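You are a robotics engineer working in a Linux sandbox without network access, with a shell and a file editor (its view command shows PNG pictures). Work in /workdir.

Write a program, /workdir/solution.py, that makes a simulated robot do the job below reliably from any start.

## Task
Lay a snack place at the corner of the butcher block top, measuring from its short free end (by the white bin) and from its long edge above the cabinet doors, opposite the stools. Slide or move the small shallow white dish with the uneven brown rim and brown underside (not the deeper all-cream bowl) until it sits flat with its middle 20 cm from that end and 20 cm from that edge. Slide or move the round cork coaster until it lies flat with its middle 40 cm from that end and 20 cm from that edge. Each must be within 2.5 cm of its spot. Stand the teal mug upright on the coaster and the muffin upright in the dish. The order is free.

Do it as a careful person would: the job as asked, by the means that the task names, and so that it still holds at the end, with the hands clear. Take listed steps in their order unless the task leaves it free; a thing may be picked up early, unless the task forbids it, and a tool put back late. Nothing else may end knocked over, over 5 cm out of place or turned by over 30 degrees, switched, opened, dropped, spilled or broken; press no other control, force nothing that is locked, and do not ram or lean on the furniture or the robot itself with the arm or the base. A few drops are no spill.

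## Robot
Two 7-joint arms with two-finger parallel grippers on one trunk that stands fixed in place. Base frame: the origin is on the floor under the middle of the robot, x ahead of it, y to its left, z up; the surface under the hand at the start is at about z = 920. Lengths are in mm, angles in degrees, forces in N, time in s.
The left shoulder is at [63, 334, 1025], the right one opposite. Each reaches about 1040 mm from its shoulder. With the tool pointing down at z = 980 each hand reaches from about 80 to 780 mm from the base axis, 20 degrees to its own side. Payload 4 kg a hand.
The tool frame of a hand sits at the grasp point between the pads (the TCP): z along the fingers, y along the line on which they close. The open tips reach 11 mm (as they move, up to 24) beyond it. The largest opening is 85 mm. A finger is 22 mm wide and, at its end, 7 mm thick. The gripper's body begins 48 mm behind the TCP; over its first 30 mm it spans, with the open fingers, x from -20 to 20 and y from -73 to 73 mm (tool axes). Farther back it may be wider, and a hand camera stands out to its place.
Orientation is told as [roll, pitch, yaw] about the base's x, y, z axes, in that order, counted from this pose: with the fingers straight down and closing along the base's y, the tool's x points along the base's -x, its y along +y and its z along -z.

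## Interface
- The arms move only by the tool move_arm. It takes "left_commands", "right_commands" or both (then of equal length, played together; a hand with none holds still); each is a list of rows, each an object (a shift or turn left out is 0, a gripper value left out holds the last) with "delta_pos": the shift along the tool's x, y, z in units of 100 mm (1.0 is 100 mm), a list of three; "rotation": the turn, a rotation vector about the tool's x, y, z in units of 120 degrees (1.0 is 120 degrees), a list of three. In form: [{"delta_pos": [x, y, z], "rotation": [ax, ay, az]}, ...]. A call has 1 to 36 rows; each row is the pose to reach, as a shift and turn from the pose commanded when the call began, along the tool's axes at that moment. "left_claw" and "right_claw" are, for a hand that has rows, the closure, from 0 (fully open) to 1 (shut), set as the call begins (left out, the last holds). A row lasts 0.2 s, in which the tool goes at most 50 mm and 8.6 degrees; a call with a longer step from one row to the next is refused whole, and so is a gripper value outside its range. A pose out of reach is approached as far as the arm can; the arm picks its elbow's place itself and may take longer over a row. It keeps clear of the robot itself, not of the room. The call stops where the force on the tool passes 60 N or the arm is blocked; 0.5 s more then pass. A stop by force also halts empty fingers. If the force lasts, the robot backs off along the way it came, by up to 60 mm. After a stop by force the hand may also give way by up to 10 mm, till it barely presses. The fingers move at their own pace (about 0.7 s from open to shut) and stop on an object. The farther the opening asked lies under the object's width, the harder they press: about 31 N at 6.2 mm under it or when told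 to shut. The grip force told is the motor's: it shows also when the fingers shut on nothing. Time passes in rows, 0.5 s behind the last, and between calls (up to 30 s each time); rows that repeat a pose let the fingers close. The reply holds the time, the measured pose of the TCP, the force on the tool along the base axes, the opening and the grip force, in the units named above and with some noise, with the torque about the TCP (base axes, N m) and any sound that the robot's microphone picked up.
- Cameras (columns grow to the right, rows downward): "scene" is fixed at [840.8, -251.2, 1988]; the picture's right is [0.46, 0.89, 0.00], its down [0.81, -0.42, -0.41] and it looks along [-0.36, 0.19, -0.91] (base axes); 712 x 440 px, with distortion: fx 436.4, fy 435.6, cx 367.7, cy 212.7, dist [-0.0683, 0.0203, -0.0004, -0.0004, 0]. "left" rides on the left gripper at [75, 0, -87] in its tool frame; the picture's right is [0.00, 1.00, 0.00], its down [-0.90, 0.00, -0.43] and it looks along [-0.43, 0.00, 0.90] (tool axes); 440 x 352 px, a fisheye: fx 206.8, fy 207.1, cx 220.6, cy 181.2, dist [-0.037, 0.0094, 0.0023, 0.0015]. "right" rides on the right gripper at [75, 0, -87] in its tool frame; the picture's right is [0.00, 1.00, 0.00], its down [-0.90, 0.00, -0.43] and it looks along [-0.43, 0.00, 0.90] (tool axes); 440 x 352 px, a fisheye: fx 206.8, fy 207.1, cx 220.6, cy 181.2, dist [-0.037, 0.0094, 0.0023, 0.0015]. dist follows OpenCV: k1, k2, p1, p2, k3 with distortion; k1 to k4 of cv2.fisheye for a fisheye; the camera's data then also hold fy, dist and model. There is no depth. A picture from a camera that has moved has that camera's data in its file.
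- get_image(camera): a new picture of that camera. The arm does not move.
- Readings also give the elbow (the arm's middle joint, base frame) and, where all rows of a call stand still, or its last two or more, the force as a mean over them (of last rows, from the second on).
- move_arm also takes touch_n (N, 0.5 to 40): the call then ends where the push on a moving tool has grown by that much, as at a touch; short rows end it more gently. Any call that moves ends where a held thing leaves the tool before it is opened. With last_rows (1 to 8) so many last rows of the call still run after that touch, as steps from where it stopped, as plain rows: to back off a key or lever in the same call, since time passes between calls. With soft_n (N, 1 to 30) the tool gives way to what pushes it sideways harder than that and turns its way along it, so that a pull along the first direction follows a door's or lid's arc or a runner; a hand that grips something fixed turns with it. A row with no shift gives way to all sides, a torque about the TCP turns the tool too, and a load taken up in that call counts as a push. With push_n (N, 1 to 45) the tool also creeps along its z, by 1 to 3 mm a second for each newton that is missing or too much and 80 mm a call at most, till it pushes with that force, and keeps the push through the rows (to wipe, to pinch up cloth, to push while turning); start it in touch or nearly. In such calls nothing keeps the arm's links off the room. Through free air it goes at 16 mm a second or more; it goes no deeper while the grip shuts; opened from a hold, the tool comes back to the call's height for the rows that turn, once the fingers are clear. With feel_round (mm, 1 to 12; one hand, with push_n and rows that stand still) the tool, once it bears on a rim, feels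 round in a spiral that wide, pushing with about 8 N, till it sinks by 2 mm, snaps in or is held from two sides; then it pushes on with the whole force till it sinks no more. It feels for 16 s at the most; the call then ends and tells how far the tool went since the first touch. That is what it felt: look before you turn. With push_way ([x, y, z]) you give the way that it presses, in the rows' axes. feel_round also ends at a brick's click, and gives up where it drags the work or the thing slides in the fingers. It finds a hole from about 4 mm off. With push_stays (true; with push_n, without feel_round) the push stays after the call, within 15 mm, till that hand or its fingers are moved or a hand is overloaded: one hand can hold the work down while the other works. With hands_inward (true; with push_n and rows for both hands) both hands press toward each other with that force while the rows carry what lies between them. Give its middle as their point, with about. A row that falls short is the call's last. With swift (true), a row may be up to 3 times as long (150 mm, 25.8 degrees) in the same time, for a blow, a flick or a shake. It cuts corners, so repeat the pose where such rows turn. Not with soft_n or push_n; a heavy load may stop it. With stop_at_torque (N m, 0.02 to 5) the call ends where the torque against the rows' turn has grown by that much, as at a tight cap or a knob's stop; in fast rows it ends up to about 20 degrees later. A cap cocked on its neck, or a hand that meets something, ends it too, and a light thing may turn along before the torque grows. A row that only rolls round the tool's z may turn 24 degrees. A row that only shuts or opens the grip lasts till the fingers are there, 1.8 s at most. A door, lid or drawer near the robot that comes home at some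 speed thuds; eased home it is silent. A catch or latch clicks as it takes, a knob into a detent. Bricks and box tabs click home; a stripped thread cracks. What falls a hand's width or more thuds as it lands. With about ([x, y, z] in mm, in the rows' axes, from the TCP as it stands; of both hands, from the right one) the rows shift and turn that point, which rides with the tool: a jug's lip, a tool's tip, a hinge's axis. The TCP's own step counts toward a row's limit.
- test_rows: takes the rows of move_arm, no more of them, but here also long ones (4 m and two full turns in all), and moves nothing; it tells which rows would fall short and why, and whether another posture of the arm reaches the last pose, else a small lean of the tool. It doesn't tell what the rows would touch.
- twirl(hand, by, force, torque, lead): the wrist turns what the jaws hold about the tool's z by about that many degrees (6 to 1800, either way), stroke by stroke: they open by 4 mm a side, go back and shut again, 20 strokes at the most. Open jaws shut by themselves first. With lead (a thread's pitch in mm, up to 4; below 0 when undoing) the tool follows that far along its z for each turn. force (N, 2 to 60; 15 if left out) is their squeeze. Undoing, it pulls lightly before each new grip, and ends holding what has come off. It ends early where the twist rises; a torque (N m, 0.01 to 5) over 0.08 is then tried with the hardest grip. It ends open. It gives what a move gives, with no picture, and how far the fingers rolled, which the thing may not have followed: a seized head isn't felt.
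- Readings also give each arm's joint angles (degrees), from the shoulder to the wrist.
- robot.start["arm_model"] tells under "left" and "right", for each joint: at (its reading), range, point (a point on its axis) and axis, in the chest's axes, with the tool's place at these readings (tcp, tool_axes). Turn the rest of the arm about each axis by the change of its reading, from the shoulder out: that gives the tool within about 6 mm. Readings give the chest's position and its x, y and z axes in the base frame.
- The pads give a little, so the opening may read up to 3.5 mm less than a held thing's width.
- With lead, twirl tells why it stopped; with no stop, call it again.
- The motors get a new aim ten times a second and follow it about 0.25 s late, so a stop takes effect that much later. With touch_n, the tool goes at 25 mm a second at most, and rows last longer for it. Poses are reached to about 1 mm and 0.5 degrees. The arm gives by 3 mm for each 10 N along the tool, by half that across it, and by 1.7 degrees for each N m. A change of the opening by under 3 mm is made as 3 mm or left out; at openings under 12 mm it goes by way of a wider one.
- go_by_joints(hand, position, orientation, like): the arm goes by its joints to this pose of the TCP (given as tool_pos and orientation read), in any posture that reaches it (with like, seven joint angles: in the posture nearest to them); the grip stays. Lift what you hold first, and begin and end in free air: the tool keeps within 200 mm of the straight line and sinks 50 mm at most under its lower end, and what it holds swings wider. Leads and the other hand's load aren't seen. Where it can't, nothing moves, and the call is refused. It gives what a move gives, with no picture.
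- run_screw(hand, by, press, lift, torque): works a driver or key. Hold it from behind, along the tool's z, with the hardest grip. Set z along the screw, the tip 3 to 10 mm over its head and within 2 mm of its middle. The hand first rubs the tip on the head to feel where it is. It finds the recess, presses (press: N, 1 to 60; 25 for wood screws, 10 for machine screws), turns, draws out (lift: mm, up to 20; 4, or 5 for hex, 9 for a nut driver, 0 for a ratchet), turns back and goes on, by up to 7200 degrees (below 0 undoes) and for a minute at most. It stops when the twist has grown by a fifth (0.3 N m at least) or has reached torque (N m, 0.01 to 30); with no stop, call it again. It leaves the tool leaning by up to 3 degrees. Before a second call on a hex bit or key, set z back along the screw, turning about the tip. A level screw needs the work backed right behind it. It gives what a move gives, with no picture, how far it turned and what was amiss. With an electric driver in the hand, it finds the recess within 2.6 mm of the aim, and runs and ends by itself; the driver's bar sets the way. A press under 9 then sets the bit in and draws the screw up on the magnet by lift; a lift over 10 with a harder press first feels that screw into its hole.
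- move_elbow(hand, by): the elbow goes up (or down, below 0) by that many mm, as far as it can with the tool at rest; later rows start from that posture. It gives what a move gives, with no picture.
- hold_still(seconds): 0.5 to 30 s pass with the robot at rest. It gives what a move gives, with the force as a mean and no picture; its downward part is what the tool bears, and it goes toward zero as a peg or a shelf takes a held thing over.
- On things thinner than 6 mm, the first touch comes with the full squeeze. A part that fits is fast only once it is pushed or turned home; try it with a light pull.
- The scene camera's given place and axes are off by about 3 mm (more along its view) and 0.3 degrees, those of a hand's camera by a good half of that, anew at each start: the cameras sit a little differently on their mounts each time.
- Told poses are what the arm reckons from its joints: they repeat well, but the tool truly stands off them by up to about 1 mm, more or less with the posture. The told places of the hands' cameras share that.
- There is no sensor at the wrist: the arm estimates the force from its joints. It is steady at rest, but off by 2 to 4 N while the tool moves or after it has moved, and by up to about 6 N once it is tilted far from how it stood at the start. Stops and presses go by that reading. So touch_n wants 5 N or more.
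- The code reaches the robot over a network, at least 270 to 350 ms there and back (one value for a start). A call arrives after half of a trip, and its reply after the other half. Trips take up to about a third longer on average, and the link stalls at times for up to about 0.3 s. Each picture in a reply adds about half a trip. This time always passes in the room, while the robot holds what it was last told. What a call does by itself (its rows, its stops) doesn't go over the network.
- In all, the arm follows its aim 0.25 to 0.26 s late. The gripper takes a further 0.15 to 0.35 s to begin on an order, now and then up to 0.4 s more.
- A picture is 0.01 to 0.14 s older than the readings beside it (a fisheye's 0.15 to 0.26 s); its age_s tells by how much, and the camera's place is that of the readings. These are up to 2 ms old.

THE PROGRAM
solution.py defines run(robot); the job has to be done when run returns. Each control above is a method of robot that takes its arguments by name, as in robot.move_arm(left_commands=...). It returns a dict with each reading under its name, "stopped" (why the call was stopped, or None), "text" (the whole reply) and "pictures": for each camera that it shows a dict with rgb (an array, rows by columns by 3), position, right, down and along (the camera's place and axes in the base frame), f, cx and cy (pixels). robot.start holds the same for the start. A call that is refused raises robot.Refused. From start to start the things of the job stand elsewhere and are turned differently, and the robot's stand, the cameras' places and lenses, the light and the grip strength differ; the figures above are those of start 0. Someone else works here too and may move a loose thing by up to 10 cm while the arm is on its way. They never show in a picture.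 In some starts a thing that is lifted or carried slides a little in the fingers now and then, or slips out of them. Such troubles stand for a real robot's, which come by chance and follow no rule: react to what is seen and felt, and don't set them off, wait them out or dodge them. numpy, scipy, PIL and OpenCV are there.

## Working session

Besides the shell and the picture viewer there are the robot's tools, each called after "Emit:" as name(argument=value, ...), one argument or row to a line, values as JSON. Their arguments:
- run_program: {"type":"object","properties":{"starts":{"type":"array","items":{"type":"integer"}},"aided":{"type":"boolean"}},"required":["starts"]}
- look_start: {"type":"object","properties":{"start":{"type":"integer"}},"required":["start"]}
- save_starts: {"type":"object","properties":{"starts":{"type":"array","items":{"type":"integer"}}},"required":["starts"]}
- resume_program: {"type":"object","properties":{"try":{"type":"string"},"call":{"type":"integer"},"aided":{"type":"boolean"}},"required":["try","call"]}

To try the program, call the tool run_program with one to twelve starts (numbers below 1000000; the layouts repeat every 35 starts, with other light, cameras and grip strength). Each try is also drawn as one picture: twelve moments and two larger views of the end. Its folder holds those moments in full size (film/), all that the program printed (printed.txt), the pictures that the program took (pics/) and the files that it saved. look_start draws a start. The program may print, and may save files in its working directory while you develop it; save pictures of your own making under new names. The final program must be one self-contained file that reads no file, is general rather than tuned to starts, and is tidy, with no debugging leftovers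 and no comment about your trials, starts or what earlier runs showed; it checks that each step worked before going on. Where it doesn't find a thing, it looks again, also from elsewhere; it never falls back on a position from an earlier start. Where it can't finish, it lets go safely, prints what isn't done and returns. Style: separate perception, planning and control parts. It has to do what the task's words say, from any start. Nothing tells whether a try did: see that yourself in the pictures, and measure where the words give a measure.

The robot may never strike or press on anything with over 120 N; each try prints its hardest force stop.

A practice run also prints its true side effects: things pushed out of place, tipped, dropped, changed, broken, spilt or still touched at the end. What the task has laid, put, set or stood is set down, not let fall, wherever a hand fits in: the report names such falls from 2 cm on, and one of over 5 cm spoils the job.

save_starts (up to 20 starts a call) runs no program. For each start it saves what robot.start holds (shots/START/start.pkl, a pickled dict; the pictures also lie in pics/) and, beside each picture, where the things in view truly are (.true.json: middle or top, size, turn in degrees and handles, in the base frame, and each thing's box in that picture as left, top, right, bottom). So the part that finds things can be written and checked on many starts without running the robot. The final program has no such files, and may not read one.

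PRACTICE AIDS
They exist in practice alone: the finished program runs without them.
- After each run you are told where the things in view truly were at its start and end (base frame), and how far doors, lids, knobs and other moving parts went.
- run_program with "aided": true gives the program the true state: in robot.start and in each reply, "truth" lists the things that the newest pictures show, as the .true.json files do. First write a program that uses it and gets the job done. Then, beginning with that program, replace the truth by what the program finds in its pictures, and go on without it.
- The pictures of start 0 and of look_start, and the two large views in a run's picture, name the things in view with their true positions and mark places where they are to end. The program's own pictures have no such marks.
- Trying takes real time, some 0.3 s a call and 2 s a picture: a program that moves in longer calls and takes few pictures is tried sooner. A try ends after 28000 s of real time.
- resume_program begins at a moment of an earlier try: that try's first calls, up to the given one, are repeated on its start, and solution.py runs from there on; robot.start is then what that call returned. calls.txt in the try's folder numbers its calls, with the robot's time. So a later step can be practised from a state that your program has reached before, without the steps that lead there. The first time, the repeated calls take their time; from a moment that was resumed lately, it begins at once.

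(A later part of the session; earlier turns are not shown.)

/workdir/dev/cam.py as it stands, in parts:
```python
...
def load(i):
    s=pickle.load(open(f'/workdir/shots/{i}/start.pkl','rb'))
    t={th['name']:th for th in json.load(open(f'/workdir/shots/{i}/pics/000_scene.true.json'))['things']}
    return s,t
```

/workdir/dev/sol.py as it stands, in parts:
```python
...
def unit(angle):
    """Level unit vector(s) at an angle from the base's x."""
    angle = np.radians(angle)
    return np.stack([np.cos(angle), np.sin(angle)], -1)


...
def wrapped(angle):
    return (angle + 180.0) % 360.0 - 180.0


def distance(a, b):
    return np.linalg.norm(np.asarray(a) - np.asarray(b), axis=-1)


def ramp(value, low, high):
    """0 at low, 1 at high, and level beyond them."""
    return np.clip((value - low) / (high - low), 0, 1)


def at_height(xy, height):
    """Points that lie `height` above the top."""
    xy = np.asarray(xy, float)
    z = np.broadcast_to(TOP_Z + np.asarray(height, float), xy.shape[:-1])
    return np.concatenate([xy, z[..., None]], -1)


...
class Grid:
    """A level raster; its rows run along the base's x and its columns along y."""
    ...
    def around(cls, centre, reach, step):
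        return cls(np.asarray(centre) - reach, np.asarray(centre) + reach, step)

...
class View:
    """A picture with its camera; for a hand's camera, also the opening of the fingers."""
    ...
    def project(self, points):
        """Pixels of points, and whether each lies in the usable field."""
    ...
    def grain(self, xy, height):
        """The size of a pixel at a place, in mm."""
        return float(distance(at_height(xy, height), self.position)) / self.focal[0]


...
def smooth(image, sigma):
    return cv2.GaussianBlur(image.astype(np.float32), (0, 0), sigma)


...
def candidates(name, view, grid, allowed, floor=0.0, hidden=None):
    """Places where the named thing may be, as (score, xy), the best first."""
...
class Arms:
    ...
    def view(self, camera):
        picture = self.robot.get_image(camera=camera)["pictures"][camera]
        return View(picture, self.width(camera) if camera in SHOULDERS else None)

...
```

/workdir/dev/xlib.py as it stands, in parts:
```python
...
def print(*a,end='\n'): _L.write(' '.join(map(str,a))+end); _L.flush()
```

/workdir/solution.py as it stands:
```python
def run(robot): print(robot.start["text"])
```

```bash
cd /workdir && cat src/e_job.py dev/wrap.py dev/build.sh
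```

```text
# ======================================================================================
# The job
# ======================================================================================

MAX_ROUNDS = 20
LAST_LOOK = {"dish": 60.0, "muffin": 60.0, "coaster": 35.0, "mug": 55.0}  # short of the grip
WAITING_DISTANCE = 145.0
MUFFIN_SQUEEZE = 10.5
GOAL_WORDS = {"dish": "the dish on its spot", "muffin": "the muffin upright in the dish",
              "coaster": "the coaster on its spot", "mug": "the mug upright on the coaster"}


class Lookout:
    """Keeps track of where the top and the things are, and points the cameras to find out."""

    def __init__(self, arms):
        self.arms = arms
        self.top = self.grid = self.clutter = None
        self.things = {}

    def look_at(self, xy, height, **options):
        hand, pose = look_pose(xy, height, **options)
        self.arms.travel(hand, pose)
        return self.arms.view(hand)

    def find_top(self, scene):
        """Measure the corner from close by, trying along the edge if it isn't where it seemed."""
        shoulder = SHOULDERS["left"][:2]
        rough, _ = fit_top(scene, shoulder + [200, 50], 350.0, 5.0)
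        guesses = [rough.corner] + [shoulder + [200, left] for left in (100, 300, -100)]
        for guess in guesses:
            for _ in range(3):
                view = self.look_at(Top(guess, 0.0).place(150, 130), 0.0, back=260.0)
                top, shown = fit_top(view, guess, 160.0, 2.0)
                if shown < 120:
                    break
                if distance(top.corner, guess) < 40:
                    return top
                guess = top.corner
        raise Setback("the corner of the top wasn't found")

    def locate(self, name, guesses):
        """Find a thing with a hand's camera: at the guesses, or else anywhere on the top."""
        sweep = [self.top.place(end, edge) for edge in (170, 470) for end in (200, 480, 760, 1040)]
        for guess in [*guesses, *sweep]:
            thing = sight(name, self.look_at(guess, SHAPES[name].ring_height), guess, 220, self.things)
            if thing:
                near = thing.xy
                if distance(near, guess) > 50:
                    self.look_at(near, SHAPES[name].ring_height)
                thing = sight(name, self.arms.view(look_pose(near if distance(near, guess) > 50 else guess, 0)[0]), near, 30, self.things)
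            if thing:
                self.things[name] = thing
                return
        self.things.pop(name, None)

    def covered(self, name):
        """Whether this is the coaster with the mug on it."""
        return name == "coaster" and name in self.things and getattr(self.things.get("mug"), "floor", 0) > 0

    def survey(self):
        """Look over the whole top, and closely at each thing that isn't where it was known to be."""
        self.arms.park()
        scene = self.arms.view("scene")
        self.top = self.top or self.find_top(scene)
        corners = np.array([self.top.place(end, edge) for end in (-80, 1250) for edge in (-80, 800)])
        grid = Grid(corners.min(0), corners.max(0), 2.0)
        for name in SHAPES:
            found = candidates(name, scene, grid, self.top.inset(grid.xy) > 0)
            known = [self.things[name].xy] if name in self.things else []
            if self.covered(name):
                unchanged = not any(score > 0.65 and distance(xy, known[0]) > 25 for score, xy in found)
            else:
                unchanged = any(score > 0.3 and distance(xy, old) < 25 for score, xy in found[:2] for old in known)
            if not unchanged:
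                self.locate(name, [xy for score, xy in found[:2] if score > 0.5] + known
                            + [xy for score, xy in found[:2] if score <= 0.5])
        self.settle()
        self.grid = Grid(corners.min(0), corners.max(0), 4.0)
        self.clutter = clutter_in(scene, self.grid, self.top, self.things)

    def settle(self):
        """Work out anew which things stand on their bases."""
        for name, thing in self.things.items():
            self.things[name] = replace(thing, floor=floor_under(name, thing.xy, self.things))

    def inspect(self):
        """Measure every thing again from close by."""
        for name in list(self.things):
            if not self.covered(name):
                self.locate(name, [self.things[name].xy])
        self.settle()

    def confirm(self, name, view):
        """Refine a thing's place from a view; it has to be about where it was."""
        old = self.things[name]
        new = sight(name, view, old.xy, 16, self.things)
        if new is None:
            del self.things[name]
            raise Setback(f"the {name} is no longer where it was seen")
        self.things[name] = replace(new, handle=old.handle)
        return self.things[name]

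    def room(self, *leave_out):
        things = {name: thing for name, thing in self.things.items() if name not in leave_out}
        return Room(self.top, self.grid, self.clutter, things)


class Move:
    """Takes one thing to a goal with one grip."""

    def __init__(self, arms, lookout, name, goal, grip, room):
        self.arms, self.lookout = arms, lookout
        self.name, self.goal, self.grip, self.room = name, goal, grip, room
        self.hand, self.thing = grip.hand, lookout.things[name]
        self.in_hand = None

    def run(self):
        self.arms.travel(self.hand, self.grip.hover(self.thing.xy, self.thing.floor), self.grip.opening)
        try:
            self.close_in()
            route, _ = find_route(self.name, self.thing, self.grip, self.goal, self.room)
            {"dish": self.slide, "coaster": self.drag}.get(self.name, self.carry)(route)
        finally:
            self.arms.stay(self.hand, opening=self.grip.opening)
            self.arms.withdraw(self.hand)

    def close_in(self):
        """Look at the thing from the hover and again from just short of the grip."""
        self.thing = self.lookout.confirm(self.name, self.arms.view(self.hand))
        self.arms.go(self.hand, self.grip.pose(self.thing.xy, self.thing.floor, LAST_LOOK[self.name]), 20)
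        self.thing = self.lookout.confirm(self.name, self.arms.view(self.hand))
        self.arms.go(self.hand, self.grip.pose(self.thing.xy, self.thing.floor, LAST_LOOK[self.name] - 8), 20)

    def reach_in(self):
        pose = self.grip.pose(self.thing.xy, self.thing.floor)
        self.arms.follow(self.hand, pose, 10, touch_n=8)
        if distance(self.arms.measured(self.hand)[:3], pose[:3]) > 6:
            raise Setback(f"the fingers met something on their way to the {self.name}")

    def pinch(self):
        """Shut the fingers on a wall of the thing."""
        self.reach_in()
        self.arms.stay(self.hand, opening=0.0)
        if not self.holds():
            raise Setback(f"the fingers didn't get the {self.name}'s wall")

    def cradle(self):
        """Close on the muffin just enough to bear it."""
        self.reach_in()
        if sight(self.name, self.arms.view(self.hand), self.thing.xy, 14, self.lookout.things) is None:
            raise Setback("the muffin isn't between the fingers")
        width = np.ptp(self.thing.outline @ unit(self.grip.heading(self.thing.xy) + 90))
        self.arms.stay(self.hand, opening=np.clip(width - MUFFIN_SQUEEZE, 61.0, 67.0))
        if self.arms.squeeze(self.hand) < 2.5:
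            self.arms.stay(self.hand, opening=self.arms.width(self.hand) - 3.5)
        if not self.holds():
            raise Setback("the fingers didn't get the muffin")
        self.in_hand = self.arms.view(self.hand)

    def holds(self):
        if self.name == "muffin":
            return self.arms.squeeze(self.hand) > 0.9
        return 2.5 < self.arms.width(self.hand) < 14

    def check_hold(self, view):
        if not self.holds():
            raise Setback(f"the {self.name} slipped out of the fingers")
        if self.in_hand:
            top = at_height(self.thing.xy, self.thing.floor + SHAPES[self.name].height - 5)
            if shift_in_hand(self.in_hand, view, top) > 5:
                raise Setback(f"the {self.name} shifted in the fingers")

    def level_route(self, route):
        """Poses along the route at the height at which the hand now is."""
        poses = self.grip.pose(route[1:])
        poses[:, 2] = self.arms.measured(self.hand)[2]
        return poses

    def slide(self, route):
        self.pinch()
        self.arms.go(self.hand, self.level_route(route), 22)

    def drag(self, route):
        """Press the fingertips on the coaster and draw it along."""
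        down = tool_axes(self.grip.pose(self.thing.xy)).T @ [0.0, 0.0, -1.0]
        push = {"push_n": 10, "push_way": down.tolist()}
        self.arms.go(self.hand, self.grip.pose(self.thing.xy, 12.0), 10)
        if not self.arms.follow(self.hand, self.grip.pose(self.thing.xy, -5.0), 3, touch_n=6):
            raise Setback("the fingertips didn't meet the coaster")
        self.arms.stay(self.hand, 6, **push)
        self.arms.go(self.hand, self.level_route(route), 18, **push)

    def carry(self, route):
        """Carry the thing low over the top, and rise only to clear the rim of its base."""
        name, grip, hand = self.name, self.grip, self.hand
        floor = floor_under(name, self.goal, self.lookout.things)
        self.cradle() if name == "muffin" else self.pinch()
        lift = CARRY_LIFT[name] + self.thing.floor
        place = self.thing.xy
        try:
            self.arms.go(hand, grip.pose(place, lift), 6)
            self.check_hold(self.arms.view(hand))
            if floor > self.thing.floor:
                near = np.flatnonzero(distance(route, self.goal) < WAITING_DISTANCE)[0]
                if near > 1:
                    self.arms.go(hand, grip.pose(route[1:near], lift), 26)
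                    place = route[near - 1]
                view = self.arms.view(hand)
                self.check_hold(view)
                route = np.linspace(place, self.find_base(view), 8)
            if floor != self.thing.floor:
                lift = RIM_LIFT[name]
                self.arms.go(hand, grip.pose(place, lift), 14)
            self.arms.go(hand, grip.pose(route[1:], lift), 26)
        except Setback:
            if self.holds():
                self.set_down(self.arms.pose(hand), 0.0 if lift != CARRY_LIFT[name] + floor else self.thing.floor)
            raise
        self.set_down(grip.pose(route[-1]), floor)

    def find_base(self, view):
        """Where the base is now: by the carrying hand's view, or else by the scene camera's."""
        base = BASE_OF[self.name]
        others = {name: thing for name, thing in self.lookout.things.items() if name != self.name}
        if sight(base, view, self.goal, 15, others) or sight(base, self.arms.view("scene"), self.goal, 25, others):
            return self.goal
        if sight(base, view, self.goal, 130, others):
            raise Setback(f"the {base} is no longer where it was seen")
        return self.goal

    def set_down(self, pose, floor):
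        """Lower the held thing onto what lies at the height `floor`."""
        pose = np.array([*pose[:2], TOP_Z + self.grip.height + floor, *pose[3:]])
        if self.name == "muffin":
            self.arms.follow(self.hand, [pose + [0, 0, 10, 0, 0, 0]], 14)
            self.arms.follow(self.hand, pose, 4, touch_n=8)
        else:
            self.arms.follow(self.hand, pose - [0, 0, 12, 0, 0, 0], 2.5, touch_n=5)


class Job:
    def __init__(self, robot):
        self.arms = Arms(robot)
        self.lookout = Lookout(self.arms)
        self.failed_ways = {name: [] for name in SHAPES}

    def unmet(self):
        top = self.lookout.top
        return unmet_goals(top, self.lookout.things) if top else list(SHAPES)

    def run(self):
        """Look, see to the next thing that is out of place, and so on till all is checked."""
        checked = False
        for _ in range(MAX_ROUNDS):
            try:
                self.lookout.survey()
                if self.advance():
                    checked = False
                elif checked:
                    return
                else:
                    self.lookout.inspect()
                    checked = True
            except Setback as setback:
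                print(f"Starting over: {setback}.")
                checked = False

    def advance(self):
        """Make the next move; False if there is none that can be made."""
        things, top = self.lookout.things, self.lookout.top
        unmet = self.unmet()
        for name in unmet:
            if name not in things or BASE_OF.get(name) in unmet:
                continue
            goal = things[BASE_OF[name]].xy if name in BASE_OF else top.place(*SPOTS[name])
            blocker = in_the_way(name, goal, things) if name in SPOTS else None
            if blocker:
                name, goal = blocker, free_place(blocker, things[blocker].xy, self.lookout.room(blocker))
            if self.move(name, goal):
                return True
        return False

    def move(self, name, goal):
        """Move a thing to a goal, or toward it if no one grip reaches both places."""
        thing = self.lookout.things[name]
        base = BASE_OF.get(name)
        on_base = thing.floor > 0 or floor_under(name, goal, self.lookout.things) > 0
        room = self.lookout.room(name, base if on_base else None)
        grip = choose_grip(name, thing, goal, room, self.failed_ways[name])
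        if grip is None:
            room = self.lookout.room(name)
            goal = free_place(name, (thing.xy + goal) / 2, room)
            grip = choose_grip(name, thing, goal, room, self.failed_ways[name])
        if grip is None:
            return False
        move = Move(self.arms, self.lookout, name, goal, grip, room)
        try:
            move.run()
        except Setback:
            if move.in_hand:
                self.failed_ways[name].append(grip.heading(thing.xy))
            self.lookout.things.pop(name, None)
            raise
        self.lookout.locate(name, [goal])
        return True


def run(robot):
    job = Job(robot)
    job.run()
    try:
        job.arms.park()
    except Setback as setback:
        print(f"The hands aren't parked: {setback}.")
    unmet = job.unmet()
    print("Not done: " + "; ".join(GOAL_WORDS[name] for name in unmet) + "." if unmet
          else "The snack place is laid.")


# ---- practice logging only
import pickle as _pk
_run=run
def run(robot):
    np.set_printoptions(precision=1,suppress=True,linewidth=200)
    L=open('log.txt','w'); truth={}; snaps=[]; last={'t':0}
    def log(*a): L.write(' '.join(map(str,a))+'\n'); L.flush()
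    TN=dict(dish='game dish',coaster='coaster',mug='mug',muffin='muffin')
    def note(r):
        t=r.get('truth')
        for th in ((t['things'] if isinstance(t,dict) else t) if t else []): truth[th['name']]=th
    def txy(n):
        if TN[n] not in truth: return np.zeros(2)
        t=truth[TN[n]]; c=np.array(t['centre'][:2]); return c-19.5*unit(t['yaw']) if n=='mug' else c
    note(robot.start)
    class P:
        start=robot.start; Refused=robot.Refused; n=0
        def move_arm(s,**k):
            r=robot.move_arm(**k); note(r); s.n+=1; h='left' if 'left_commands' in k else 'right'
            cur=last.get('name'); t=truth.get(TN.get(cur),None)
            log(f"  #{s.n} t={r['time_s']} {h} rows={len(k[h+'_commands'])}",{a:(round(b,2) if isinstance(b,float) else b) for a,b in k.items() if 'commands' not in a and a!='push_way'},r[h+'_tool_pos'],'F',r[h+'_wrist_force'],'w',r[h+'_width'],r[h+'_finger_force'],(f"| {cur} {txy(cur)} z{t['centre'][2]} tilt{t['tilt']} yaw{t['yaw']}" if t else ''),('STOP '+r['stopped'][:75]) if r['stopped'] else '')
            last['w']=r[h+'_width']; return r
        def get_image(s,camera):
            r=robot.get_image(camera=camera); note(r); s.n+=1
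            snaps.append(dict(tag=f"#{s.n} {last.get('name')}",cam=camera,pic=r['pictures'][camera],truth=dict(truth),opening=last.get('w'))); log(f'  #{s.n} picture',camera,len(snaps)-1); return r
    g=globals()
    def wrap(n,f):
        o=g[n]
        def w(*a,**k): r=o(*a,**k); f(r,*a,**k); return r
        g[n]=w
    wrap('candidates',lambda r,n,v,*a,**k: log('cand',n,[(round(float(s),2),(xy-txy(n)).round().tolist()) for s,xy in r[:3]]))
    wrap('sight',lambda r,n,*a: r and log('sight',n,r.xy,'err',r.xy-txy(n),'floor',r.floor,'handle',r.handle))
    wrap('fit_top',lambda r,*a: log('top',r))
    wrap('shift_in_hand',lambda r,*a: log('SHIFT',round(r,1)))
    def gr(r,n,th,goal,*a): last['name']=n; log('GRIP',n,th.xy,goal,r)
    wrap('choose_grip',gr)
    oc=Move.cradle
    def cr(s): log('WIDTH',round(np.ptp(s.thing.outline@unit(s.grip.heading(s.thing.xy)+90)),1),'relyaw',round(wrapped(truth.get('muffin',{'yaw':0})['yaw']-s.grip.heading(s.thing.xy)))); oc(s)
    Move.cradle=cr
    import builtins
    g['print']=lambda *a:(log('PRINT',*a),builtins.print(*[str(x)[:110] for x in a]))
    try: _run(P())
    finally: _pk.dump(snaps,open('snaps.pkl','wb'))
cd /workdir; cat src/a_head.py src/b_perc.py src/c_plan.py src/d_ctrl.py src/e_job.py > solution.py; cp solution.py dev/sol.py
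[ "$1" = dev ] && cat dev/wrap.py >> solution.py
python -m py_compile solution.py && wc -l solution.py
```

```bash
cd /workdir && bash dev/build.sh && cat dev/t11.py && echo ---- && cat dev/t14.py && echo ---- && cat dev/e7.py dev/e7a.py && echo ---- && cat dev/a7.py; nproc
```

```text
1108 solution.py
import sys,glob,pickle; sys.path.insert(0,'dev')
from sol import *
np.set_printoptions(precision=1,suppress=True,linewidth=200)
D=[]
for f in sorted(glob.glob('runs/0*/snaps.pkl')):
    for k,s in enumerate(pickle.load(open(f,'rb'))):
        if s['cam']=='scene' or 'muffin' not in s['truth']: continue
        t=s['truth']['muffin']; p=np.array(t['centre'][:2])
        if t['tilt']>2 or t['centre'][2]>958: continue
        v=View(s['pic'],85.0); d=v.position-at_height(p,48); r=np.linalg.norm(d)
        if r>360 or r<150: continue
        th=sight('muffin',v,p,16,{})
        if th is None: continue
        obl=np.degrees(np.arccos(d[2]/r))
        D.append(dict(f=f,k=k,pic=s['pic'],yaw=t['yaw'],p=p,r=r,obl=obl,az=bearing(d),xy=th.xy,outline=th.outline))
pickle.dump(D,open('dev/mviews.pkl','wb')); print(len(D))
----
import sys,glob,pickle; sys.path.insert(0,'dev')
from sol import *
np.set_printoptions(precision=1,suppress=True,linewidth=200)
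D=pickle.load(open('dev/mviews.pkl','rb')); seen=set()
ax=np.arange(-40,40.1,1.); zs=np.arange(36,80.,1)
G=np.stack(np.meshgrid(ax,ax,zs,indexing='ij'),-1)
acc=np.zeros(G.shape[:3]); n=np.zeros(G.shape[:3])
for d in D:
    key=(d['f'],round(d['yaw']/8),round(d['r']/40),round(d['az']/30))
    if key in seen: continue
    seen.add(key)
    v=View(d['pic']); g=v.grain(d['p'],60); L=np.log(v.rgb[...,0]+8)
    dark=np.clip(smooth(L,6/g)-smooth(L,1.2/g),0,.5)
    P=np.concatenate([d['p']+G[...,:1]*unit(d['yaw'])+G[...,1:2]*unit(d['yaw']+90),TOP_Z+G[...,2:]],-1)
    nrm=P-at_height(d['p'],35); nrm/=np.linalg.norm(nrm,axis=-1,keepdims=True); to=v.position-P; to/=np.linalg.norm(to,axis=-1,keepdims=True)
    w=ramp((nrm*to).sum(-1),.2,.5)*(1+(d['obl']/12)**2)
    px,_=v.project(P); val=ndimage.map_coordinates(dark,[px[...,1],px[...,0]],order=1)
    acc+=val*w; n+=w
m=acc/np.maximum(n,30)
pk=(m==ndimage.maximum_filter(m,(7,7,25)))&(m>.05)
for s,p in sorted(zip(m[pk],G[pk].tolist()),reverse=True)[:18]: print(round(s,3),p,round(np.linalg.norm(np.array(p)-[0,0,38]),1))
----

import json
def run(robot):
    a=Arms(robot); out=open('trials.jsonl','w')
    rng=np.random.default_rng(int(abs(robot.start['left_tool_pos'][0]*1000+robot.start['right_tool_pos'][1]*77))+SEED)
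    T={}
    def tr(r=None):
        t=(r or a.reading).get('truth')
        for th in ((t['things'] if isinstance(t,dict) else t) if t else []): T[th['name']]=th
        return T['muffin']
    m=tr(); xy=np.array(m['centre'][:2])
    hand=min(SHOULDERS,key=lambda h:distance(xy,SHOULDERS[h][:2]))
    a.travel(hand,look_pose(xy,48)[1]); tr(robot.get_image(camera=hand))
    first=True; snaps=[]
    def snap(tag):
        r=robot.get_image(camera=hand); tr(r); snaps.append(dict(tag=tag,cam=hand,pic=r['pictures'][hand],truth=dict(T),opening=a.width(hand),pose=a.pose(hand)))
    snap('look')
    def st():
        m=tr(); return dict(w=a.width(hand),f=a.squeeze(hand),F=a.reading[hand+'_wrist_force'],p=a.reading[hand+'_tool_pos'],c=m['centre'],tilt=m['tilt'],yaw=m['yaw'],stop=(a.reading['stopped'] or '')[:70])
    for k in range(N):
        m=tr(); xy=np.array(m['centre'][:2])
        if m['tilt']>30: print('toppled at',k); break
        for _ in range(500):
            v=sample(rng)
            ah,dn=v['depth']*unit(90-v['lean'])
            g=Grip(hand,48-dn,v['lean'],v['skew'],ahead=ah+v['ex'],aside=v['ey'])
            if 65<(m['yaw']-g.heading(xy))%180<178 and within_reach(hand,np.array([g.pose(xy),g.pose(xy,15),g.pose(xy,0,60)])).all(): break
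        else: print('unreachable'); break
        v['heading']=float(g.heading(xy)); v['m0']=m['centre']; v['yaw0']=m['yaw']
        v['open']+=float(np.interp((m['yaw']-v['heading'])%180,[120,140,165,180],[0,2.5,2.5,.5]))
        if first: a.fly(hand,g.hover(xy)); first=False
        a.follow(hand,g.pose(xy,0,60),30)
        m=tr(); xy=np.array(m['centre'][:2]); v['m0']=m['centre']
        snap('pre')
        a.follow(hand,g.pose(xy),14)
        v['in']=st()
        a.play(hand,np.tile(g.pose(xy,v.get('back',0)),(1,1)),opening=v['open']); v['shut']=st()
        a.play(hand,np.tile(a.pose(hand),(2,1))); v['shut2']=st()
        a.follow(hand,g.pose(xy,15),5); v['lift']=st()
        if a.reading['stopped']: a.follow(hand,g.pose(xy,15),5)
        way=unit(v['heading']+180)
        a.follow(hand,np.array([g.pose(xy+way*45,15),g.pose(xy,15)]),22); v['moved']=st(); snap('held')
        a.follow(hand,g.pose(xy,1),5); v['down']=st()
        a.stay(hand,opening=85); v['free']=st()
        a.follow(hand,g.pose(xy,0,60),25); v['end']=st()
        out.write(json.dumps(v,default=float)+'\n'); out.flush()
    print('joints',a.reading[hand+'_joint angles'])
    a.park(); print('parked',a.reading[hand+'_joint angles'],a.reading['time_s'])
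    s=1 if hand=='right' else -1
    r=robot.go_by_joints(hand=hand,position=a.reading[hand+'_tool_pos'],orientation=a.reading[hand+'_orientation'],like=[-66,18,0,60,0,100,0])
    import pickle; pickle.dump(snaps,open('snaps.pkl','wb')); robot.get_image(camera='scene')
    print(r[hand+'_joint angles'],r['time_s'],r[hand+'_tool_pos'],r['stopped'])
SEED=1; N=14
def sample(rng):
    return dict(depth=float(rng.uniform(-16,-5)),open=float(rng.uniform(61.5,64.5)),lean=float(rng.uniform(0,55)),skew=float(rng.uniform(-70,70)),ex=float(rng.uniform(-2.5,2.5)),ey=float(rng.uniform(-2,2)))
----
import json,glob,sys,numpy as np
rows=[]
for f in sorted(glob.glob(f'runs/{sys.argv[1]}_start*/trials.jsonl')):
    s=int(f.split('start')[1].split('/')[0])
    for k,l in enumerate(open(f)):
        v=json.loads(l); v['s']=s; v['k']=k; rows.append(v)
key=sys.argv[2] if len(sys.argv)>2 else 'depth'
print(len(rows))
print('  s  k  dep open lean  ex  rel | w    f   Fz | lift dz tilt | moved dz tilt f | end d tilt stops')
for v in sorted(rows,key=lambda v:v[key]):
    rel=(v['yaw0']-v['heading'])%180
    st=''.join(n[0].upper() if v[n]['stop'] else '.' for n in('in','shut','shut2','lift','moved','down'))
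    print(f"{v['s']:3d}{v['k']:3d}{v['depth']:5.1f}{v['open']:5.1f}{v['lean']:4.0f}{v['ex']:5.1f}{rel:4.0f} |{v['shut2']['w']:5.1f}{v['shut2']['f']:5.1f}{v['shut2']['F'][2]-v['in']['F'][2]:4.0f} |{v['lift']['c'][2]-957:3.0f}{v['lift']['tilt']:3.0f} |{v['moved']['c'][2]-957:3.0f}{v['moved']['tilt']:3.0f}{v['moved']['f']:5.1f} |{np.hypot(*(np.array(v['end']['c'][:2])-v['m0'][:2])):3.0f}{v['end']['tilt']:4.0f} {st}")
2
```

```bash
cd /workdir && time python dev/t11.py && time python dev/t14.py
```

```text
310
0.419 [-1.0, 3.0, 74.0] 36.1
0.342 [11.0, 13.0, 70.0] 36.2
0.342 [-29.0, -30.0, 36.0] 41.8
0.323 [2.0, -13.0, 75.0] 39.3
0.292 [-22.0, 11.0, 66.0] 37.3
0.278 [22.0, -10.0, 70.0] 40.1
0.277 [-30.0, 30.0, 36.0] 42.5
0.275 [-11.0, -22.0, 71.0] 41.2
0.262 [-31.0, 23.0, 36.0] 38.7
0.25 [-17.0, 34.0, 47.0] 39.1
0.245 [-16.0, 21.0, 63.0] 36.4
0.234 [-40.0, -3.0, 36.0] 40.2
0.23 [-12.0, 27.0, 36.0] 29.6
0.228 [22.0, -9.0, 37.0] 23.8
0.225 [19.0, -32.0, 54.0] 40.5
0.214 [-33.0, 11.0, 44.0] 35.3
0.208 [-7.0, -39.0, 57.0] 43.9
0.203 [-1.0, -17.0, 36.0] 17.1
real	0m17.678s
user	0m15.704s
sys	0m1.384s

real	0m14.944s
user	0m14.193s
sys	0m0.867s
```

```bash
cd /workdir && cat > dev/t15.py <<'EOF'
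import sys,glob,pickle,time; sys.path.insert(0,'dev')
from sol import *
np.set_printoptions(precision=1,suppress=True,linewidth=200)
D=pickle.load(open('dev/mviews.pkl','rb'))
CH=np.array([(-1,3,74),(11,13,70),(22,-10,70),(-11,-22,71),(2,-13,75),(-22,11,66),(-16,21,63),(19,-32,54),(33,-10,57)],float)
def yaw_of(v,xy,floor=0.0,n=9):
    g=v.grain(xy,floor+60); L=np.log(v.rgb[...,0]+8)
    dark=np.clip(smooth(L,6/g)-smooth(L,1.2/g),-0.05,.3)
    turns=np.arange(0,360,4.); sh=Grid.around([0,0],5,1.0).xy.reshape(-1,2)
    C=CH[:n]
    pts=C[:,:1]*unit(turns)[:,None]+C[:,1:2]*unit(turns+90)[:,None]
    P=at_height(xy+sh[:,None,None]+pts,floor+C[:,2])
    px,_=v.project(P); val=ndimage.map_coordinates(dark,[px[...,1],px[...,0]],order=1).mean(-1)
    i,j=np.unravel_index(val.argmax(),val.shape)
    prof=val.max(0); other=prof[np.abs(wrapped(turns-turns[j]))>25].max()
    return turns[j],xy+sh[i],prof[j],other
R=[]
for d in D:
    v=View(d['pic'],85.)
    y,xy,s,o=yaw_of(v,d['xy'],n=int(sys.argv[1]))
    R.append((wrapped(y-d['yaw']),distance(xy,d['p']),distance(d['xy'],d['p']),s,o,d['r'],d['obl']))
R=np.array(R)
ok=np.abs(R[:,0])<12
print('ok',ok.mean(),'yawerr',np.percentile(np.abs(R[ok,0]),[50,90,100]),'xy chips',np.percentile(R[ok,1],[50,90,100]),'xy outline',np.percentile(R[:,2],[50,90,100]))
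print('score ok',np.percentile(R[ok,3],[0,5,50])*100,'ratio ok',np.percentile(R[ok,3]/R[ok,4],[0,5,50])*10)
np.set_printoptions(precision=2)
for r,d in zip(R,D):
    if abs(r[0])>=12: print(r,d['f'],d['k'])
EOF
for n in 6 7 9; do python dev/t15.py $n; done
```

```text
ok 0.9935483870967742 yawerr [1. 2. 6.] xy chips [2.  3.7 6.2] xy outline [ 2.8  4.8 11.1]
score ok [13.2 25.3 29.9] ratio ok [10.7 14.  17.7]
[-88.     9.98   7.8    0.07   0.05 197.68  60.68] runs/003_start0/snaps.pkl 9
[ 54.    17.35  11.1    0.15   0.13 264.8   49.21] runs/009_start18/snaps.pkl 3
ok 0.9935483870967742 yawerr [1. 2. 6.] xy chips [2.  3.4 6.2] xy outline [ 2.8  4.8 11.1]
score ok [11.3 22.8 29.6] ratio ok [11.3 14.2 19. ]
[-68.    12.8    7.8    0.06   0.05 197.68  60.68] runs/003_start0/snaps.pkl 9
[ 38.    16.4   11.1    0.13   0.1  264.8   49.21] runs/009_start18/snaps.pkl 3
ok 0.9935483870967742 yawerr [1. 3. 6.] xy chips [2.  3.7 6.5] xy outline [ 2.8  4.8 11.1]
score ok [13.9 21.2 26.8] ratio ok [12.3 15.  20.1]
[136.     5.69   7.8    0.05   0.05 197.68  60.68] runs/003_start0/snaps.pkl 9
[ 38.    16.4   11.1    0.1    0.07 264.8   49.21] runs/009_start18/snaps.pkl 3
```

```bash
cd /workdir && cat > dev/t16.py <<'EOF'
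import sys,glob,pickle,time; sys.path.insert(0,'dev')
from sol import *
np.set_printoptions(precision=2,suppress=True,linewidth=200)
CHIPS=np.array([(-1,3,74),(11,13,70),(22,-10,70),(-11,-22,71),(2,-13,75),(-22,11,66),(-16,21,63)],float)
def fit_chips(view, xy, floor):
    grain=view.grain(xy,floor+60); light=np.log(view.rgb[...,0]+8)
    dark=np.clip(smooth(light,6/grain)-smooth(light,1.2/grain),-0.05,.3)
    turns=np.arange(0,360,4.); places=Grid.around(xy,RE,1.0).xy.reshape(-1,2)
    layout=CHIPS[:,:1]*unit(turns)[:,None]+CHIPS[:,1:2]*unit(turns+90)[:,None]
    px,_=view.project(at_height(places[:,None,None]+layout,floor+CHIPS[:,2]))
    val=ndimage.map_coordinates(dark,[px[...,1],px[...,0]],order=1).mean(-1)
    i,j=np.unravel_index(val.argmax(),val.shape)
    other=val[:,np.abs(wrapped(turns-turns[j]))>25].max()
    return turns[j],places[i],val[i,j],other
RE=int(sys.argv[1])
R=[];N=[]
for f in sorted(glob.glob('runs/0*/snaps.pkl')):
    for k,s in enumerate(pickle.load(open(f,'rb'))):
        if s['cam']=='scene' or 'muffin' not in s['truth']: continue
        t=s['truth']['muffin']; p=np.array(t['centre'][:2])
        if t['tilt']>2 or t['centre'][2]>958 or s['tag']=='held': continue
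        v=View(s['pic'],85.0); d=v.position-at_height(p,48); r=np.linalg.norm(d)
        if r>420 or not v.project(at_height(p,48))[1]: continue
        g=Grid.around(p,106,1.0); c=candidates('muffin',v,g,distance(g.xy,p)<16)
        if not c or c[0][0]<.43: N.append((f[5:-10],k,round(r),round(float(c[0][0]),2) if c else 0)); continue
        t0=time.time(); y,xy,sc,o=fit_chips(v,c[0][1],0.); dt=time.time()-t0
        R.append((wrapped(y-t['yaw']),distance(xy,p),distance(c[0][1],p),sc,o,r,np.degrees(np.arccos(d[2]/r))))
        if abs(R[-1][0])>=12 or R[-1][1]>7 or sc<.18 or sc/o<1.25: print(np.array(R[-1]),f,k)
R=np.array(R); ok=np.abs(R[:,0])<12
print(len(R),dt,'ok',ok.mean(),'yawerr',np.percentile(np.abs(R[ok,0]),[50,90,100]),'xy chips',np.percentile(R[ok,1],[50,90,100]),'xy round',np.percentile(R[:,2],[50,90,100]))
print('score ok',np.percentile(R[ok,3],[0,5,50]),'ratio ok',np.percentile(R[ok,3]/R[ok,4],[0,5,50]))
print(N)
EOF
python dev/t16.py 9; python - <<'EOF'
import json,glob
t=json.load(open(sorted(glob.glob('/workdir/shots/0/pics/*scene*.true.json'))[0]))
for th in (t['things'] if isinstance(t,dict) else t): print({k:v for k,v in th.items() if k in('name','centre','size','top')})
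EOF
```

```text
[ -4.     2.24   8.25   0.09   0.07 197.68  60.68] runs/003_start0/snaps.pkl 9
[  0.     1.41   3.16   0.18   0.11 306.94  41.3 ] runs/003_start0/snaps.pkl 12
[  1.     2.24   3.61   0.25   0.21 114.67   3.14] runs/004_start0/snaps.pkl 9
[  1.     2.24   4.47   0.23   0.19 113.37  20.77] runs/005_start0/snaps.pkl 5
[ -1.     1.41   1.41   0.27   0.23 113.43   1.24] runs/005_start3/snaps.pkl 4
[  3.     1.     1.     0.3    0.25 114.18   2.09] runs/005_start3/snaps.pkl 5
[  4.     2.24   6.71   0.23   0.19 113.19  21.51] runs/005_start5/snaps.pkl 4
[ 82.     2.24   7.21   0.22   0.21 113.54  21.41] runs/005_start5/snaps.pkl 5
[  1.     2.83   1.41   0.3    0.24 114.1    2.39] runs/005_start6/snaps.pkl 4
[  1.     2.24   5.39   0.24   0.22 114.05  16.76] runs/005_start7/snaps.pkl 5
[ -1.     2.     4.47   0.21   0.2  123.94  17.03] runs/006_start0/snaps.pkl 3
[ -3.     1.     2.83   0.25   0.22 117.86  16.33] runs/006_start8/snaps.pkl 3
[  2.     3.61   6.32   0.19   0.16 227.87  40.1 ] runs/009_start11/snaps.pkl 3
[  2.     8.06   2.24   0.1    0.09 370.6   52.85] runs/009_start11/snaps.pkl 6
[ 38.    17.46  13.15   0.14   0.11 264.8   49.21] runs/009_start18/snaps.pkl 3
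[  3.     4.24   4.47   0.16   0.11 407.72  50.4 ] runs/009_start23/snaps.pkl 5
[103.    11.18   2.24   0.12   0.12 325.59  46.68] runs/009_start23/snaps.pkl 6
[ 32.     4.24  13.     0.1    0.07 417.88  46.79] runs/009_start28/snaps.pkl 4
[  1.     1.41   4.47   0.14   0.12 387.47  47.45] runs/009_start32/snaps.pkl 5
[  0.     1.     3.     0.18   0.11 373.95  34.31] runs/011_start0/snaps.pkl 2
[  1.     2.24   4.47   0.22   0.22 109.    20.04] runs/011_start0/snaps.pkl 18
[179.    10.05   5.     0.27   0.23 110.42  20.09] runs/011_start1/snaps.pkl 18
[  2.     2.24   3.16   0.25   0.22 110.99  15.61] runs/011_start1/snaps.pkl 24
[ 30.     2.83   3.16   0.23   0.23 113.06  13.79] runs/011_start1/snaps.pkl 25
[  0.     1.41   1.41   0.25   0.23 110.27  20.49] runs/011_start1/snaps.pkl 38
[176.    11.18   3.61   0.25   0.24 112.03  19.65] runs/011_start1/snaps.pkl 39
[  5.     1.41   3.16   0.28   0.23 108.92  32.95] runs/011_start1/snaps.pkl 46
[  6.     1.     3.16   0.26   0.22 110.08  32.15] runs/011_start1/snaps.pkl 47
[-32.     8.25   2.24   0.21   0.2  112.98  31.14] runs/011_start1/snaps.pkl 55
[ -4.     2.24   5.83   0.23   0.19 109.09  25.7 ] runs/011_start5/snaps.pkl 17
[-30.    16.4    6.71   0.22   0.22 109.17  25.06] runs/011_start5/snaps.pkl 18
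[-178.     11.18    5.39    0.23    0.21  110.18   25.56] runs/011_start5/snaps.pkl 24
[-46.    14.32   8.6    0.25   0.21 112.02  24.9 ] runs/011_start5/snaps.pkl 25
[-42.    14.32   7.81   0.2    0.2  109.86  31.47] runs/011_start5/snaps.pkl 33
[-40.    16.16   8.06   0.25   0.2  110.32  31.27] runs/011_start5/snaps.pkl 34
[  1.     1.     2.83   0.22   0.21 108.2   30.11] runs/011_start5/snaps.pkl 41
[113.     5.1    5.     0.21   0.2  109.96  29.08] runs/011_start5/snaps.pkl 42
[151.     9.22   3.     0.09   0.08 389.41  44.95] runs/011_start8/snaps.pkl 6
[151.     9.22   2.     0.09   0.08 389.65  44.94] runs/011_start8/snaps.pkl 7
[ -2.     3.61   6.4    0.25   0.22 109.11  31.53] runs/011_start8/snaps.pkl 43
[ -2.     1.41   1.     0.3    0.25 157.85   4.79] runs/011_start8/snaps.pkl 49
[  2.     1.41   2.     0.27   0.22 108.96  19.36] runs/011_start8/snaps.pkl 50
[  3.     3.16   2.24   0.25   0.24 110.59  18.13] runs/011_start8/snaps.pkl 51
[ -1.     1.     2.24   0.24   0.2  158.59  16.82] runs/011_start8/snaps.pkl 56
[ -1.     1.     2.24   0.24   0.2  158.07  16.83] runs/011_start8/snaps.pkl 62
[ -1.     1.41   2.     0.24   0.2  157.94  16.92] runs/011_start8/snaps.pkl 92
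[ -1.     1.     2.24   0.25   0.2  158.92  16.97] runs/011_start8/snaps.pkl 110
[ -1.     1.     2.24   0.25   0.2  159.15  16.62] runs/011_start8/snaps.pkl 116
[ -1.     1.     2.24   0.24   0.2  157.93  17.03] runs/011_start8/snaps.pkl 122
[ -1.     0.     2.24   0.25   0.2  158.97  17.03] runs/011_start8/snaps.pkl 128
[  3.     3.16   4.24   0.22   0.21 178.55  21.96] runs/014_start58/snaps.pkl 3
[ -1.     2.83   2.24   0.23   0.2  168.8   24.42] runs/014_start58/snaps.pkl 5
[  0.     3.61   2.24   0.22   0.2  178.35  26.37] runs/014_start58/snaps.pkl 7
[ -2.     2.83   3.61   0.22   0.19 176.49  27.11] runs/014_start58/snaps.pkl 9
[  0.     3.61   3.16   0.23   0.21 176.11  21.28] runs/014_start58/snaps.pkl 13
[  0.     3.61   3.61   0.22   0.19 170.84  25.42] runs/014_start58/snaps.pkl 17
[  0.     3.61   2.24   0.22   0.22 179.58  25.26] runs/014_start58/snaps.pkl 23
[ -1.     1.41   1.41   0.27   0.22 175.34   8.09] runs/014_start65/snaps.pkl 1
[  0.     1.     4.24   0.22   0.18 175.75  25.45] runs/014_start65/snaps.pkl 3
[  0.     2.     3.61   0.25   0.22 170.98  21.48] runs/014_start65/snaps.pkl 5
[  0.     2.24   2.83   0.25   0.21 174.22  22.29] runs/014_start65/snaps.pkl 11
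365 0.05460000038146973 ok 0.9561643835616438 yawerr [1. 2. 6.] xy chips [2.24 3.61 8.06] xy round [ 3.    5.1  13.15]
score ok [0.09 0.22 0.29] ratio ok [1.01 1.16 1.43]
[('003_start0', 13, 290, 0.39), ('003_start0', 14, 380, 0), ('004_start0', 1, 323, 0.35), ('005_start8', 4, 114, 0.39), ('005_start8', 5, 113, 0.36), ('005_start8', 7, 125, 0.4), ('009_start14', 2, 351, 0), ('009_start14', 3, 304, 0), ('009_start32', 8, 198, 0), ('011_start0', 10, 371, 0.38), ('011_start0', 11, 314, 0), ('011_start8', 17, 109, 0.41), ('011_start8', 23, 110, 0.42), ('011_start8', 29, 109, 0.38), ('011_start8', 35, 110, 0.43), ('011_start8', 36, 112, 0.4), ('011_start8', 44, 111, 0.36), ('011_start8', 57, 110, 0), ('011_start8', 63, 110, 0), ('011_start8', 69, 110, 0), ('011_start8', 75, 109, 0), ('011_start8', 81, 110, 0), ('011_start8', 87, 110, 0), ('011_start8', 93, 110, 0), ('011_start8', 99, 110, 0), ('011_start8', 105, 110, 0), ('011_start8', 111, 110, 0), ('011_start8', 117, 110, 0), ('011_start8', 123, 110, 0), ('011_start8', 129, 110, 0)]
{'name': 'game dish', 'centre': [678.0, 55.0, 941.0], 'size': [140.0, 136.0, 42.0]}
{'name': 'butcher block top', 'top': [780.0, -220.0, 920.0], 'size': [1360.0, 960.0]}
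{'name': 'coaster', 'centre': [660.0, -200.0, 923.0], 'size': [96.0, 96.0, 7.0]}
{'name': 'mug', 'centre': [519.0, -432.0, 968.0], 'size': [117.0, 78.0, 95.0]}
{'name': 'muffin', 'centre': [774.0, -134.0, 957.0], 'size': [75.0, 75.0, 75.0]}
{'name': 'sponge', 'centre': [610.0, -290.0, 934.0]}
```

```bash
cd /workdir && cat > dev/t17.py <<'EOF'
import sys,glob,pickle,time,os; sys.path.insert(0,'dev')
from sol import *
np.set_printoptions(precision=2,suppress=True,linewidth=200)
if not os.path.exists('dev/mv2.pkl'):
    D=[]
    for f in sorted(glob.glob('runs/0*/snaps.pkl')):
        for k,s in enumerate(pickle.load(open(f,'rb'))):
            if s['cam']=='scene' or 'muffin' not in s['truth']: continue
            t=s['truth']['muffin']; p=np.array(t['centre'][:2])
            if t['tilt']>2 or t['centre'][2]>958 or s['tag']=='held': continue
            v=View(s['pic'],85.0); d=v.position-at_height(p,48); r=np.linalg.norm(d)
            if r>420 or not v.project(at_height(p,48))[1]: continue
            g=Grid.around(p,106,1.0); c=candidates('muffin',v,g,distance(g.xy,p)<16)
            if not c or c[0][0]<.3: continue
            D.append(dict(f=f,k=k,pic=s['pic'],yaw=t['yaw'],p=p,r=r,obl=np.degrees(np.arccos(d[2]/r)),xy=c[0][1]))
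    pickle.dump(D,open('dev/mv2.pkl','wb'))
D=pickle.load(open('dev/mv2.pkl','rb'))
CHIPS=np.array([(-1,3,74),(11,13,70),(22,-10,70),(-11,-22,71),(2,-13,75),(-22,11,66),(-16,21,63)],float)
def pits(light,sigma):
    gx,gy=np.gradient(smooth(light,sigma)); (gxx,gxy),gyy=np.gradient(gx),np.gradient(gy,axis=1)
    return ((gxx+gyy)/2-np.hypot((gxx-gyy)/2,gxy))*sigma**2
def fit_chips(view, xy, floor):
    grain=view.grain(xy,floor+60); light=np.log(view.rgb[...,0]+8)
    dark=ramp(pits(light,SG/grain),0,HI)
    turns=np.arange(0,360,4.); places=Grid.around(xy,RE,1.0).xy.reshape(-1,2)
    layout=CHIPS[:,:1]*unit(turns)[:,None]+CHIPS[:,1:2]*unit(turns+90)[:,None]
    px,_=view.project(at_height(places[:,None,None]+layout,floor+CHIPS[:,2]))
    val=ndimage.map_coordinates(dark,[px[...,1],px[...,0]],order=1).mean(-1)
    i,j=np.unravel_index(val.argmax(),val.shape)
    other=val[:,np.abs(wrapped(turns-turns[j]))>25].max()
    return turns[j],places[i],val[i,j],other
RE=12
for SG,HI in [(2.6,.03),(2.6,.06),(3.4,.04),(2.0,.04)]:
    R=[]
    for d in D:
        y,xy,sc,o=fit_chips(View(d['pic'],85.),d['xy'],0.)
        R.append((wrapped(y-d['yaw']),distance(xy,d['p']),sc,o,d['r'],d['obl']))
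    R=np.array(R); ok=np.abs(R[:,0])<12
    print(SG,HI,len(R),'ok',ok.mean().round(3),'xy',np.percentile(R[ok,1],[50,90,100]),'score ok',np.percentile(R[ok,2],[0,5,50]),'other',np.percentile(R[ok,3],[50,95,100]))
    print(R[~ok])
EOF
python dev/t17.py
```

```text
2.6 0.03 377 ok 0.942 xy [2.   3.61 6.4 ] score ok [0.47 0.71 1.  ] other [0.71 0.83 0.91]
[[-171.     10.77    0.71    0.71  117.86   16.33]
 [ 178.     13.34    0.43    0.43  370.6    52.85]
 [ 138.     27.78    0.53    0.53  264.8    49.21]
 [-169.     16.4     0.45    0.43  325.59   46.68]
 [-119.      8.94    0.58    0.55  387.47   47.45]
 [-111.      6.71    0.71    0.71  109.     20.04]
 [-177.     11.05    0.8     0.72  110.42   20.09]
 [ 122.      7.62    0.71    0.71  113.06   13.79]
 [  44.      5.      0.71    0.7   112.03   19.65]
 [ -30.     17.2     0.67    0.67  109.17   25.06]
 [-178.     10.77    0.73    0.71  110.18   25.56]
 [ -46.     14.32    0.83    0.7   112.02   24.9 ]
 [ 121.      5.39    0.82    0.71  109.96   29.08]
 [ 147.      7.81    0.41    0.29  389.41   44.95]
 [ 151.      8.49    0.42    0.31  389.65   44.94]
 [ 175.      9.22    0.71    0.71  109.46   25.5 ]
 [-170.     17.89    0.71    0.66  111.85   24.6 ]
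 [ 118.      7.62    0.87    0.71  111.21   30.72]
 [-177.      9.22    0.71    0.71  110.59   18.13]
 [-177.     11.4     0.81    0.71  168.8    24.42]
 [-176.     11.7     0.78    0.71  178.35   26.37]
 [-176.     11.18    0.83    0.71  179.58   25.26]]
2.6 0.06 377 ok 0.958 xy [2.   3.61 8.06] score ok [0.42 0.71 1.  ] other [0.68 0.75 0.82]
[[ -56.     19.72    0.46    0.45  323.18   64.78]
 [-179.     11.      0.45    0.45  387.47   47.45]
 [ 179.     10.05    0.75    0.65  110.42   20.09]
 [-174.      7.62    0.7     0.69  113.06   13.79]
 [-180.     11.18    0.71    0.71  108.19   21.01]
 [ 116.      4.12    0.66    0.62  112.03   19.65]
 [  58.     14.87    0.59    0.58  109.17   25.06]
 [ -46.     14.32    0.77    0.59  112.02   24.9 ]
 [ 153.     10.63    0.71    0.71  109.96   29.08]
 [ 147.      7.81    0.31    0.27  389.41   44.95]
 [ 151.      8.49    0.33    0.27  389.65   44.94]
 [ 118.      8.06    0.86    0.71  111.21   30.72]
 [-173.      8.25    0.71    0.64  110.59   18.13]
 [-177.     11.4     0.75    0.71  168.8    24.42]
 [-176.     11.7     0.72    0.71  178.35   26.37]
 [-176.     11.18    0.76    0.71  179.58   25.26]]
3.4 0.04 377 ok 0.905 xy [2.24 3.61 7.81] score ok [0.49 0.71 0.97] other [0.71 0.81 0.86]
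[[ 156.      9.22    0.47    0.44  290.04   55.85]
 [ -56.     19.72    0.51    0.48  323.18   64.78]
 [ -38.     17.2     0.71    0.67  113.54   21.41]
 [-173.     10.44    0.69    0.66  113.49   18.7 ]
 [-174.      5.39    0.69    0.65  125.18   18.37]
 [ -37.     17.2     0.7     0.7   123.94   17.03]
 [-171.     10.77    0.71    0.66  117.86   16.33]
 [ 178.     13.34    0.43    0.43  370.6    52.85]
 [ 103.     11.18    0.45    0.43  325.59   46.68]
 [-119.      8.94    0.5     0.49  387.47   47.45]
 [ -52.     15.26    0.43    0.42  370.83   58.47]
 [  25.      4.      0.71    0.71  109.     20.04]
 [-177.     11.05    0.75    0.71  110.42   20.09]
 [  66.     12.04    0.77    0.71  113.06   13.79]
 [-180.     12.17    0.74    0.72  108.19   21.01]
 [  48.      8.6     0.71    0.7   112.03   19.65]
 [-172.     12.04    0.68    0.63  112.98   31.14]
 [ -30.     17.2     0.71    0.68  109.17   25.06]
 [ -50.     14.32    0.86    0.71  112.02   24.9 ]
 [ -40.     17.09    0.69    0.6   110.32   31.27]
 [ -43.     14.87    0.7     0.69  108.2    30.11]
 [ 169.     10.63    0.71    0.7   109.96   29.08]
 [ 147.      7.81    0.41    0.29  389.41   44.95]
 [ 147.      7.81    0.42    0.3   389.65   44.94]
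 [ 175.      9.22    0.71    0.71  109.46   25.5 ]
 [ 178.      9.06    0.67    0.66  111.85   24.6 ]
 [ 118.      9.49    0.71    0.7   109.11   31.53]
 [ 114.      7.21    0.82    0.71  111.21   30.72]
 [-177.     10.2     0.71    0.68  110.59   18.13]
 [-177.     11.4     0.71    0.71  178.55   21.96]
 [-177.     11.18    0.72    0.71  168.8    24.42]
 [-176.     11.4     0.78    0.7   178.35   26.37]
 [-176.     10.77    0.83    0.71  172.61   13.56]
 [-176.     10.77    0.81    0.71  179.58   25.26]
 [-177.     10.77    0.84    0.71  173.53   12.68]
 [-177.     12.53    0.79    0.71  175.34    8.09]]
2.0 0.04 377 ok 0.963 xy [2.   3.61 8.06] score ok [0.43 0.71 1.  ] other [0.69 0.75 0.83]
[[-174.      8.06    0.51    0.48  264.8    49.21]
 [ 179.     10.05    0.7     0.69  110.42   20.09]
 [-174.      7.28    0.71    0.7   113.06   13.79]
 [-112.      6.08    0.7     0.69  112.03   19.65]
 [  90.      1.      0.68    0.67  109.17   25.06]
 [ 178.     10.77    0.72    0.71  110.18   25.56]
 [ 178.     11.66    0.69    0.66  112.02   24.9 ]
 [  68.     16.12    0.66    0.66  110.32   31.27]
 [ 173.     10.63    0.71    0.68  109.96   29.08]
 [ 151.      8.49    0.34    0.29  389.41   44.95]
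 [ 151.      8.49    0.37    0.28  389.65   44.94]
 [ 106.      4.24    0.68    0.67  111.85   24.6 ]
 [ 118.      8.06    0.82    0.71  111.21   30.72]
 [-173.      8.25    0.71    0.6   110.59   18.13]]
```

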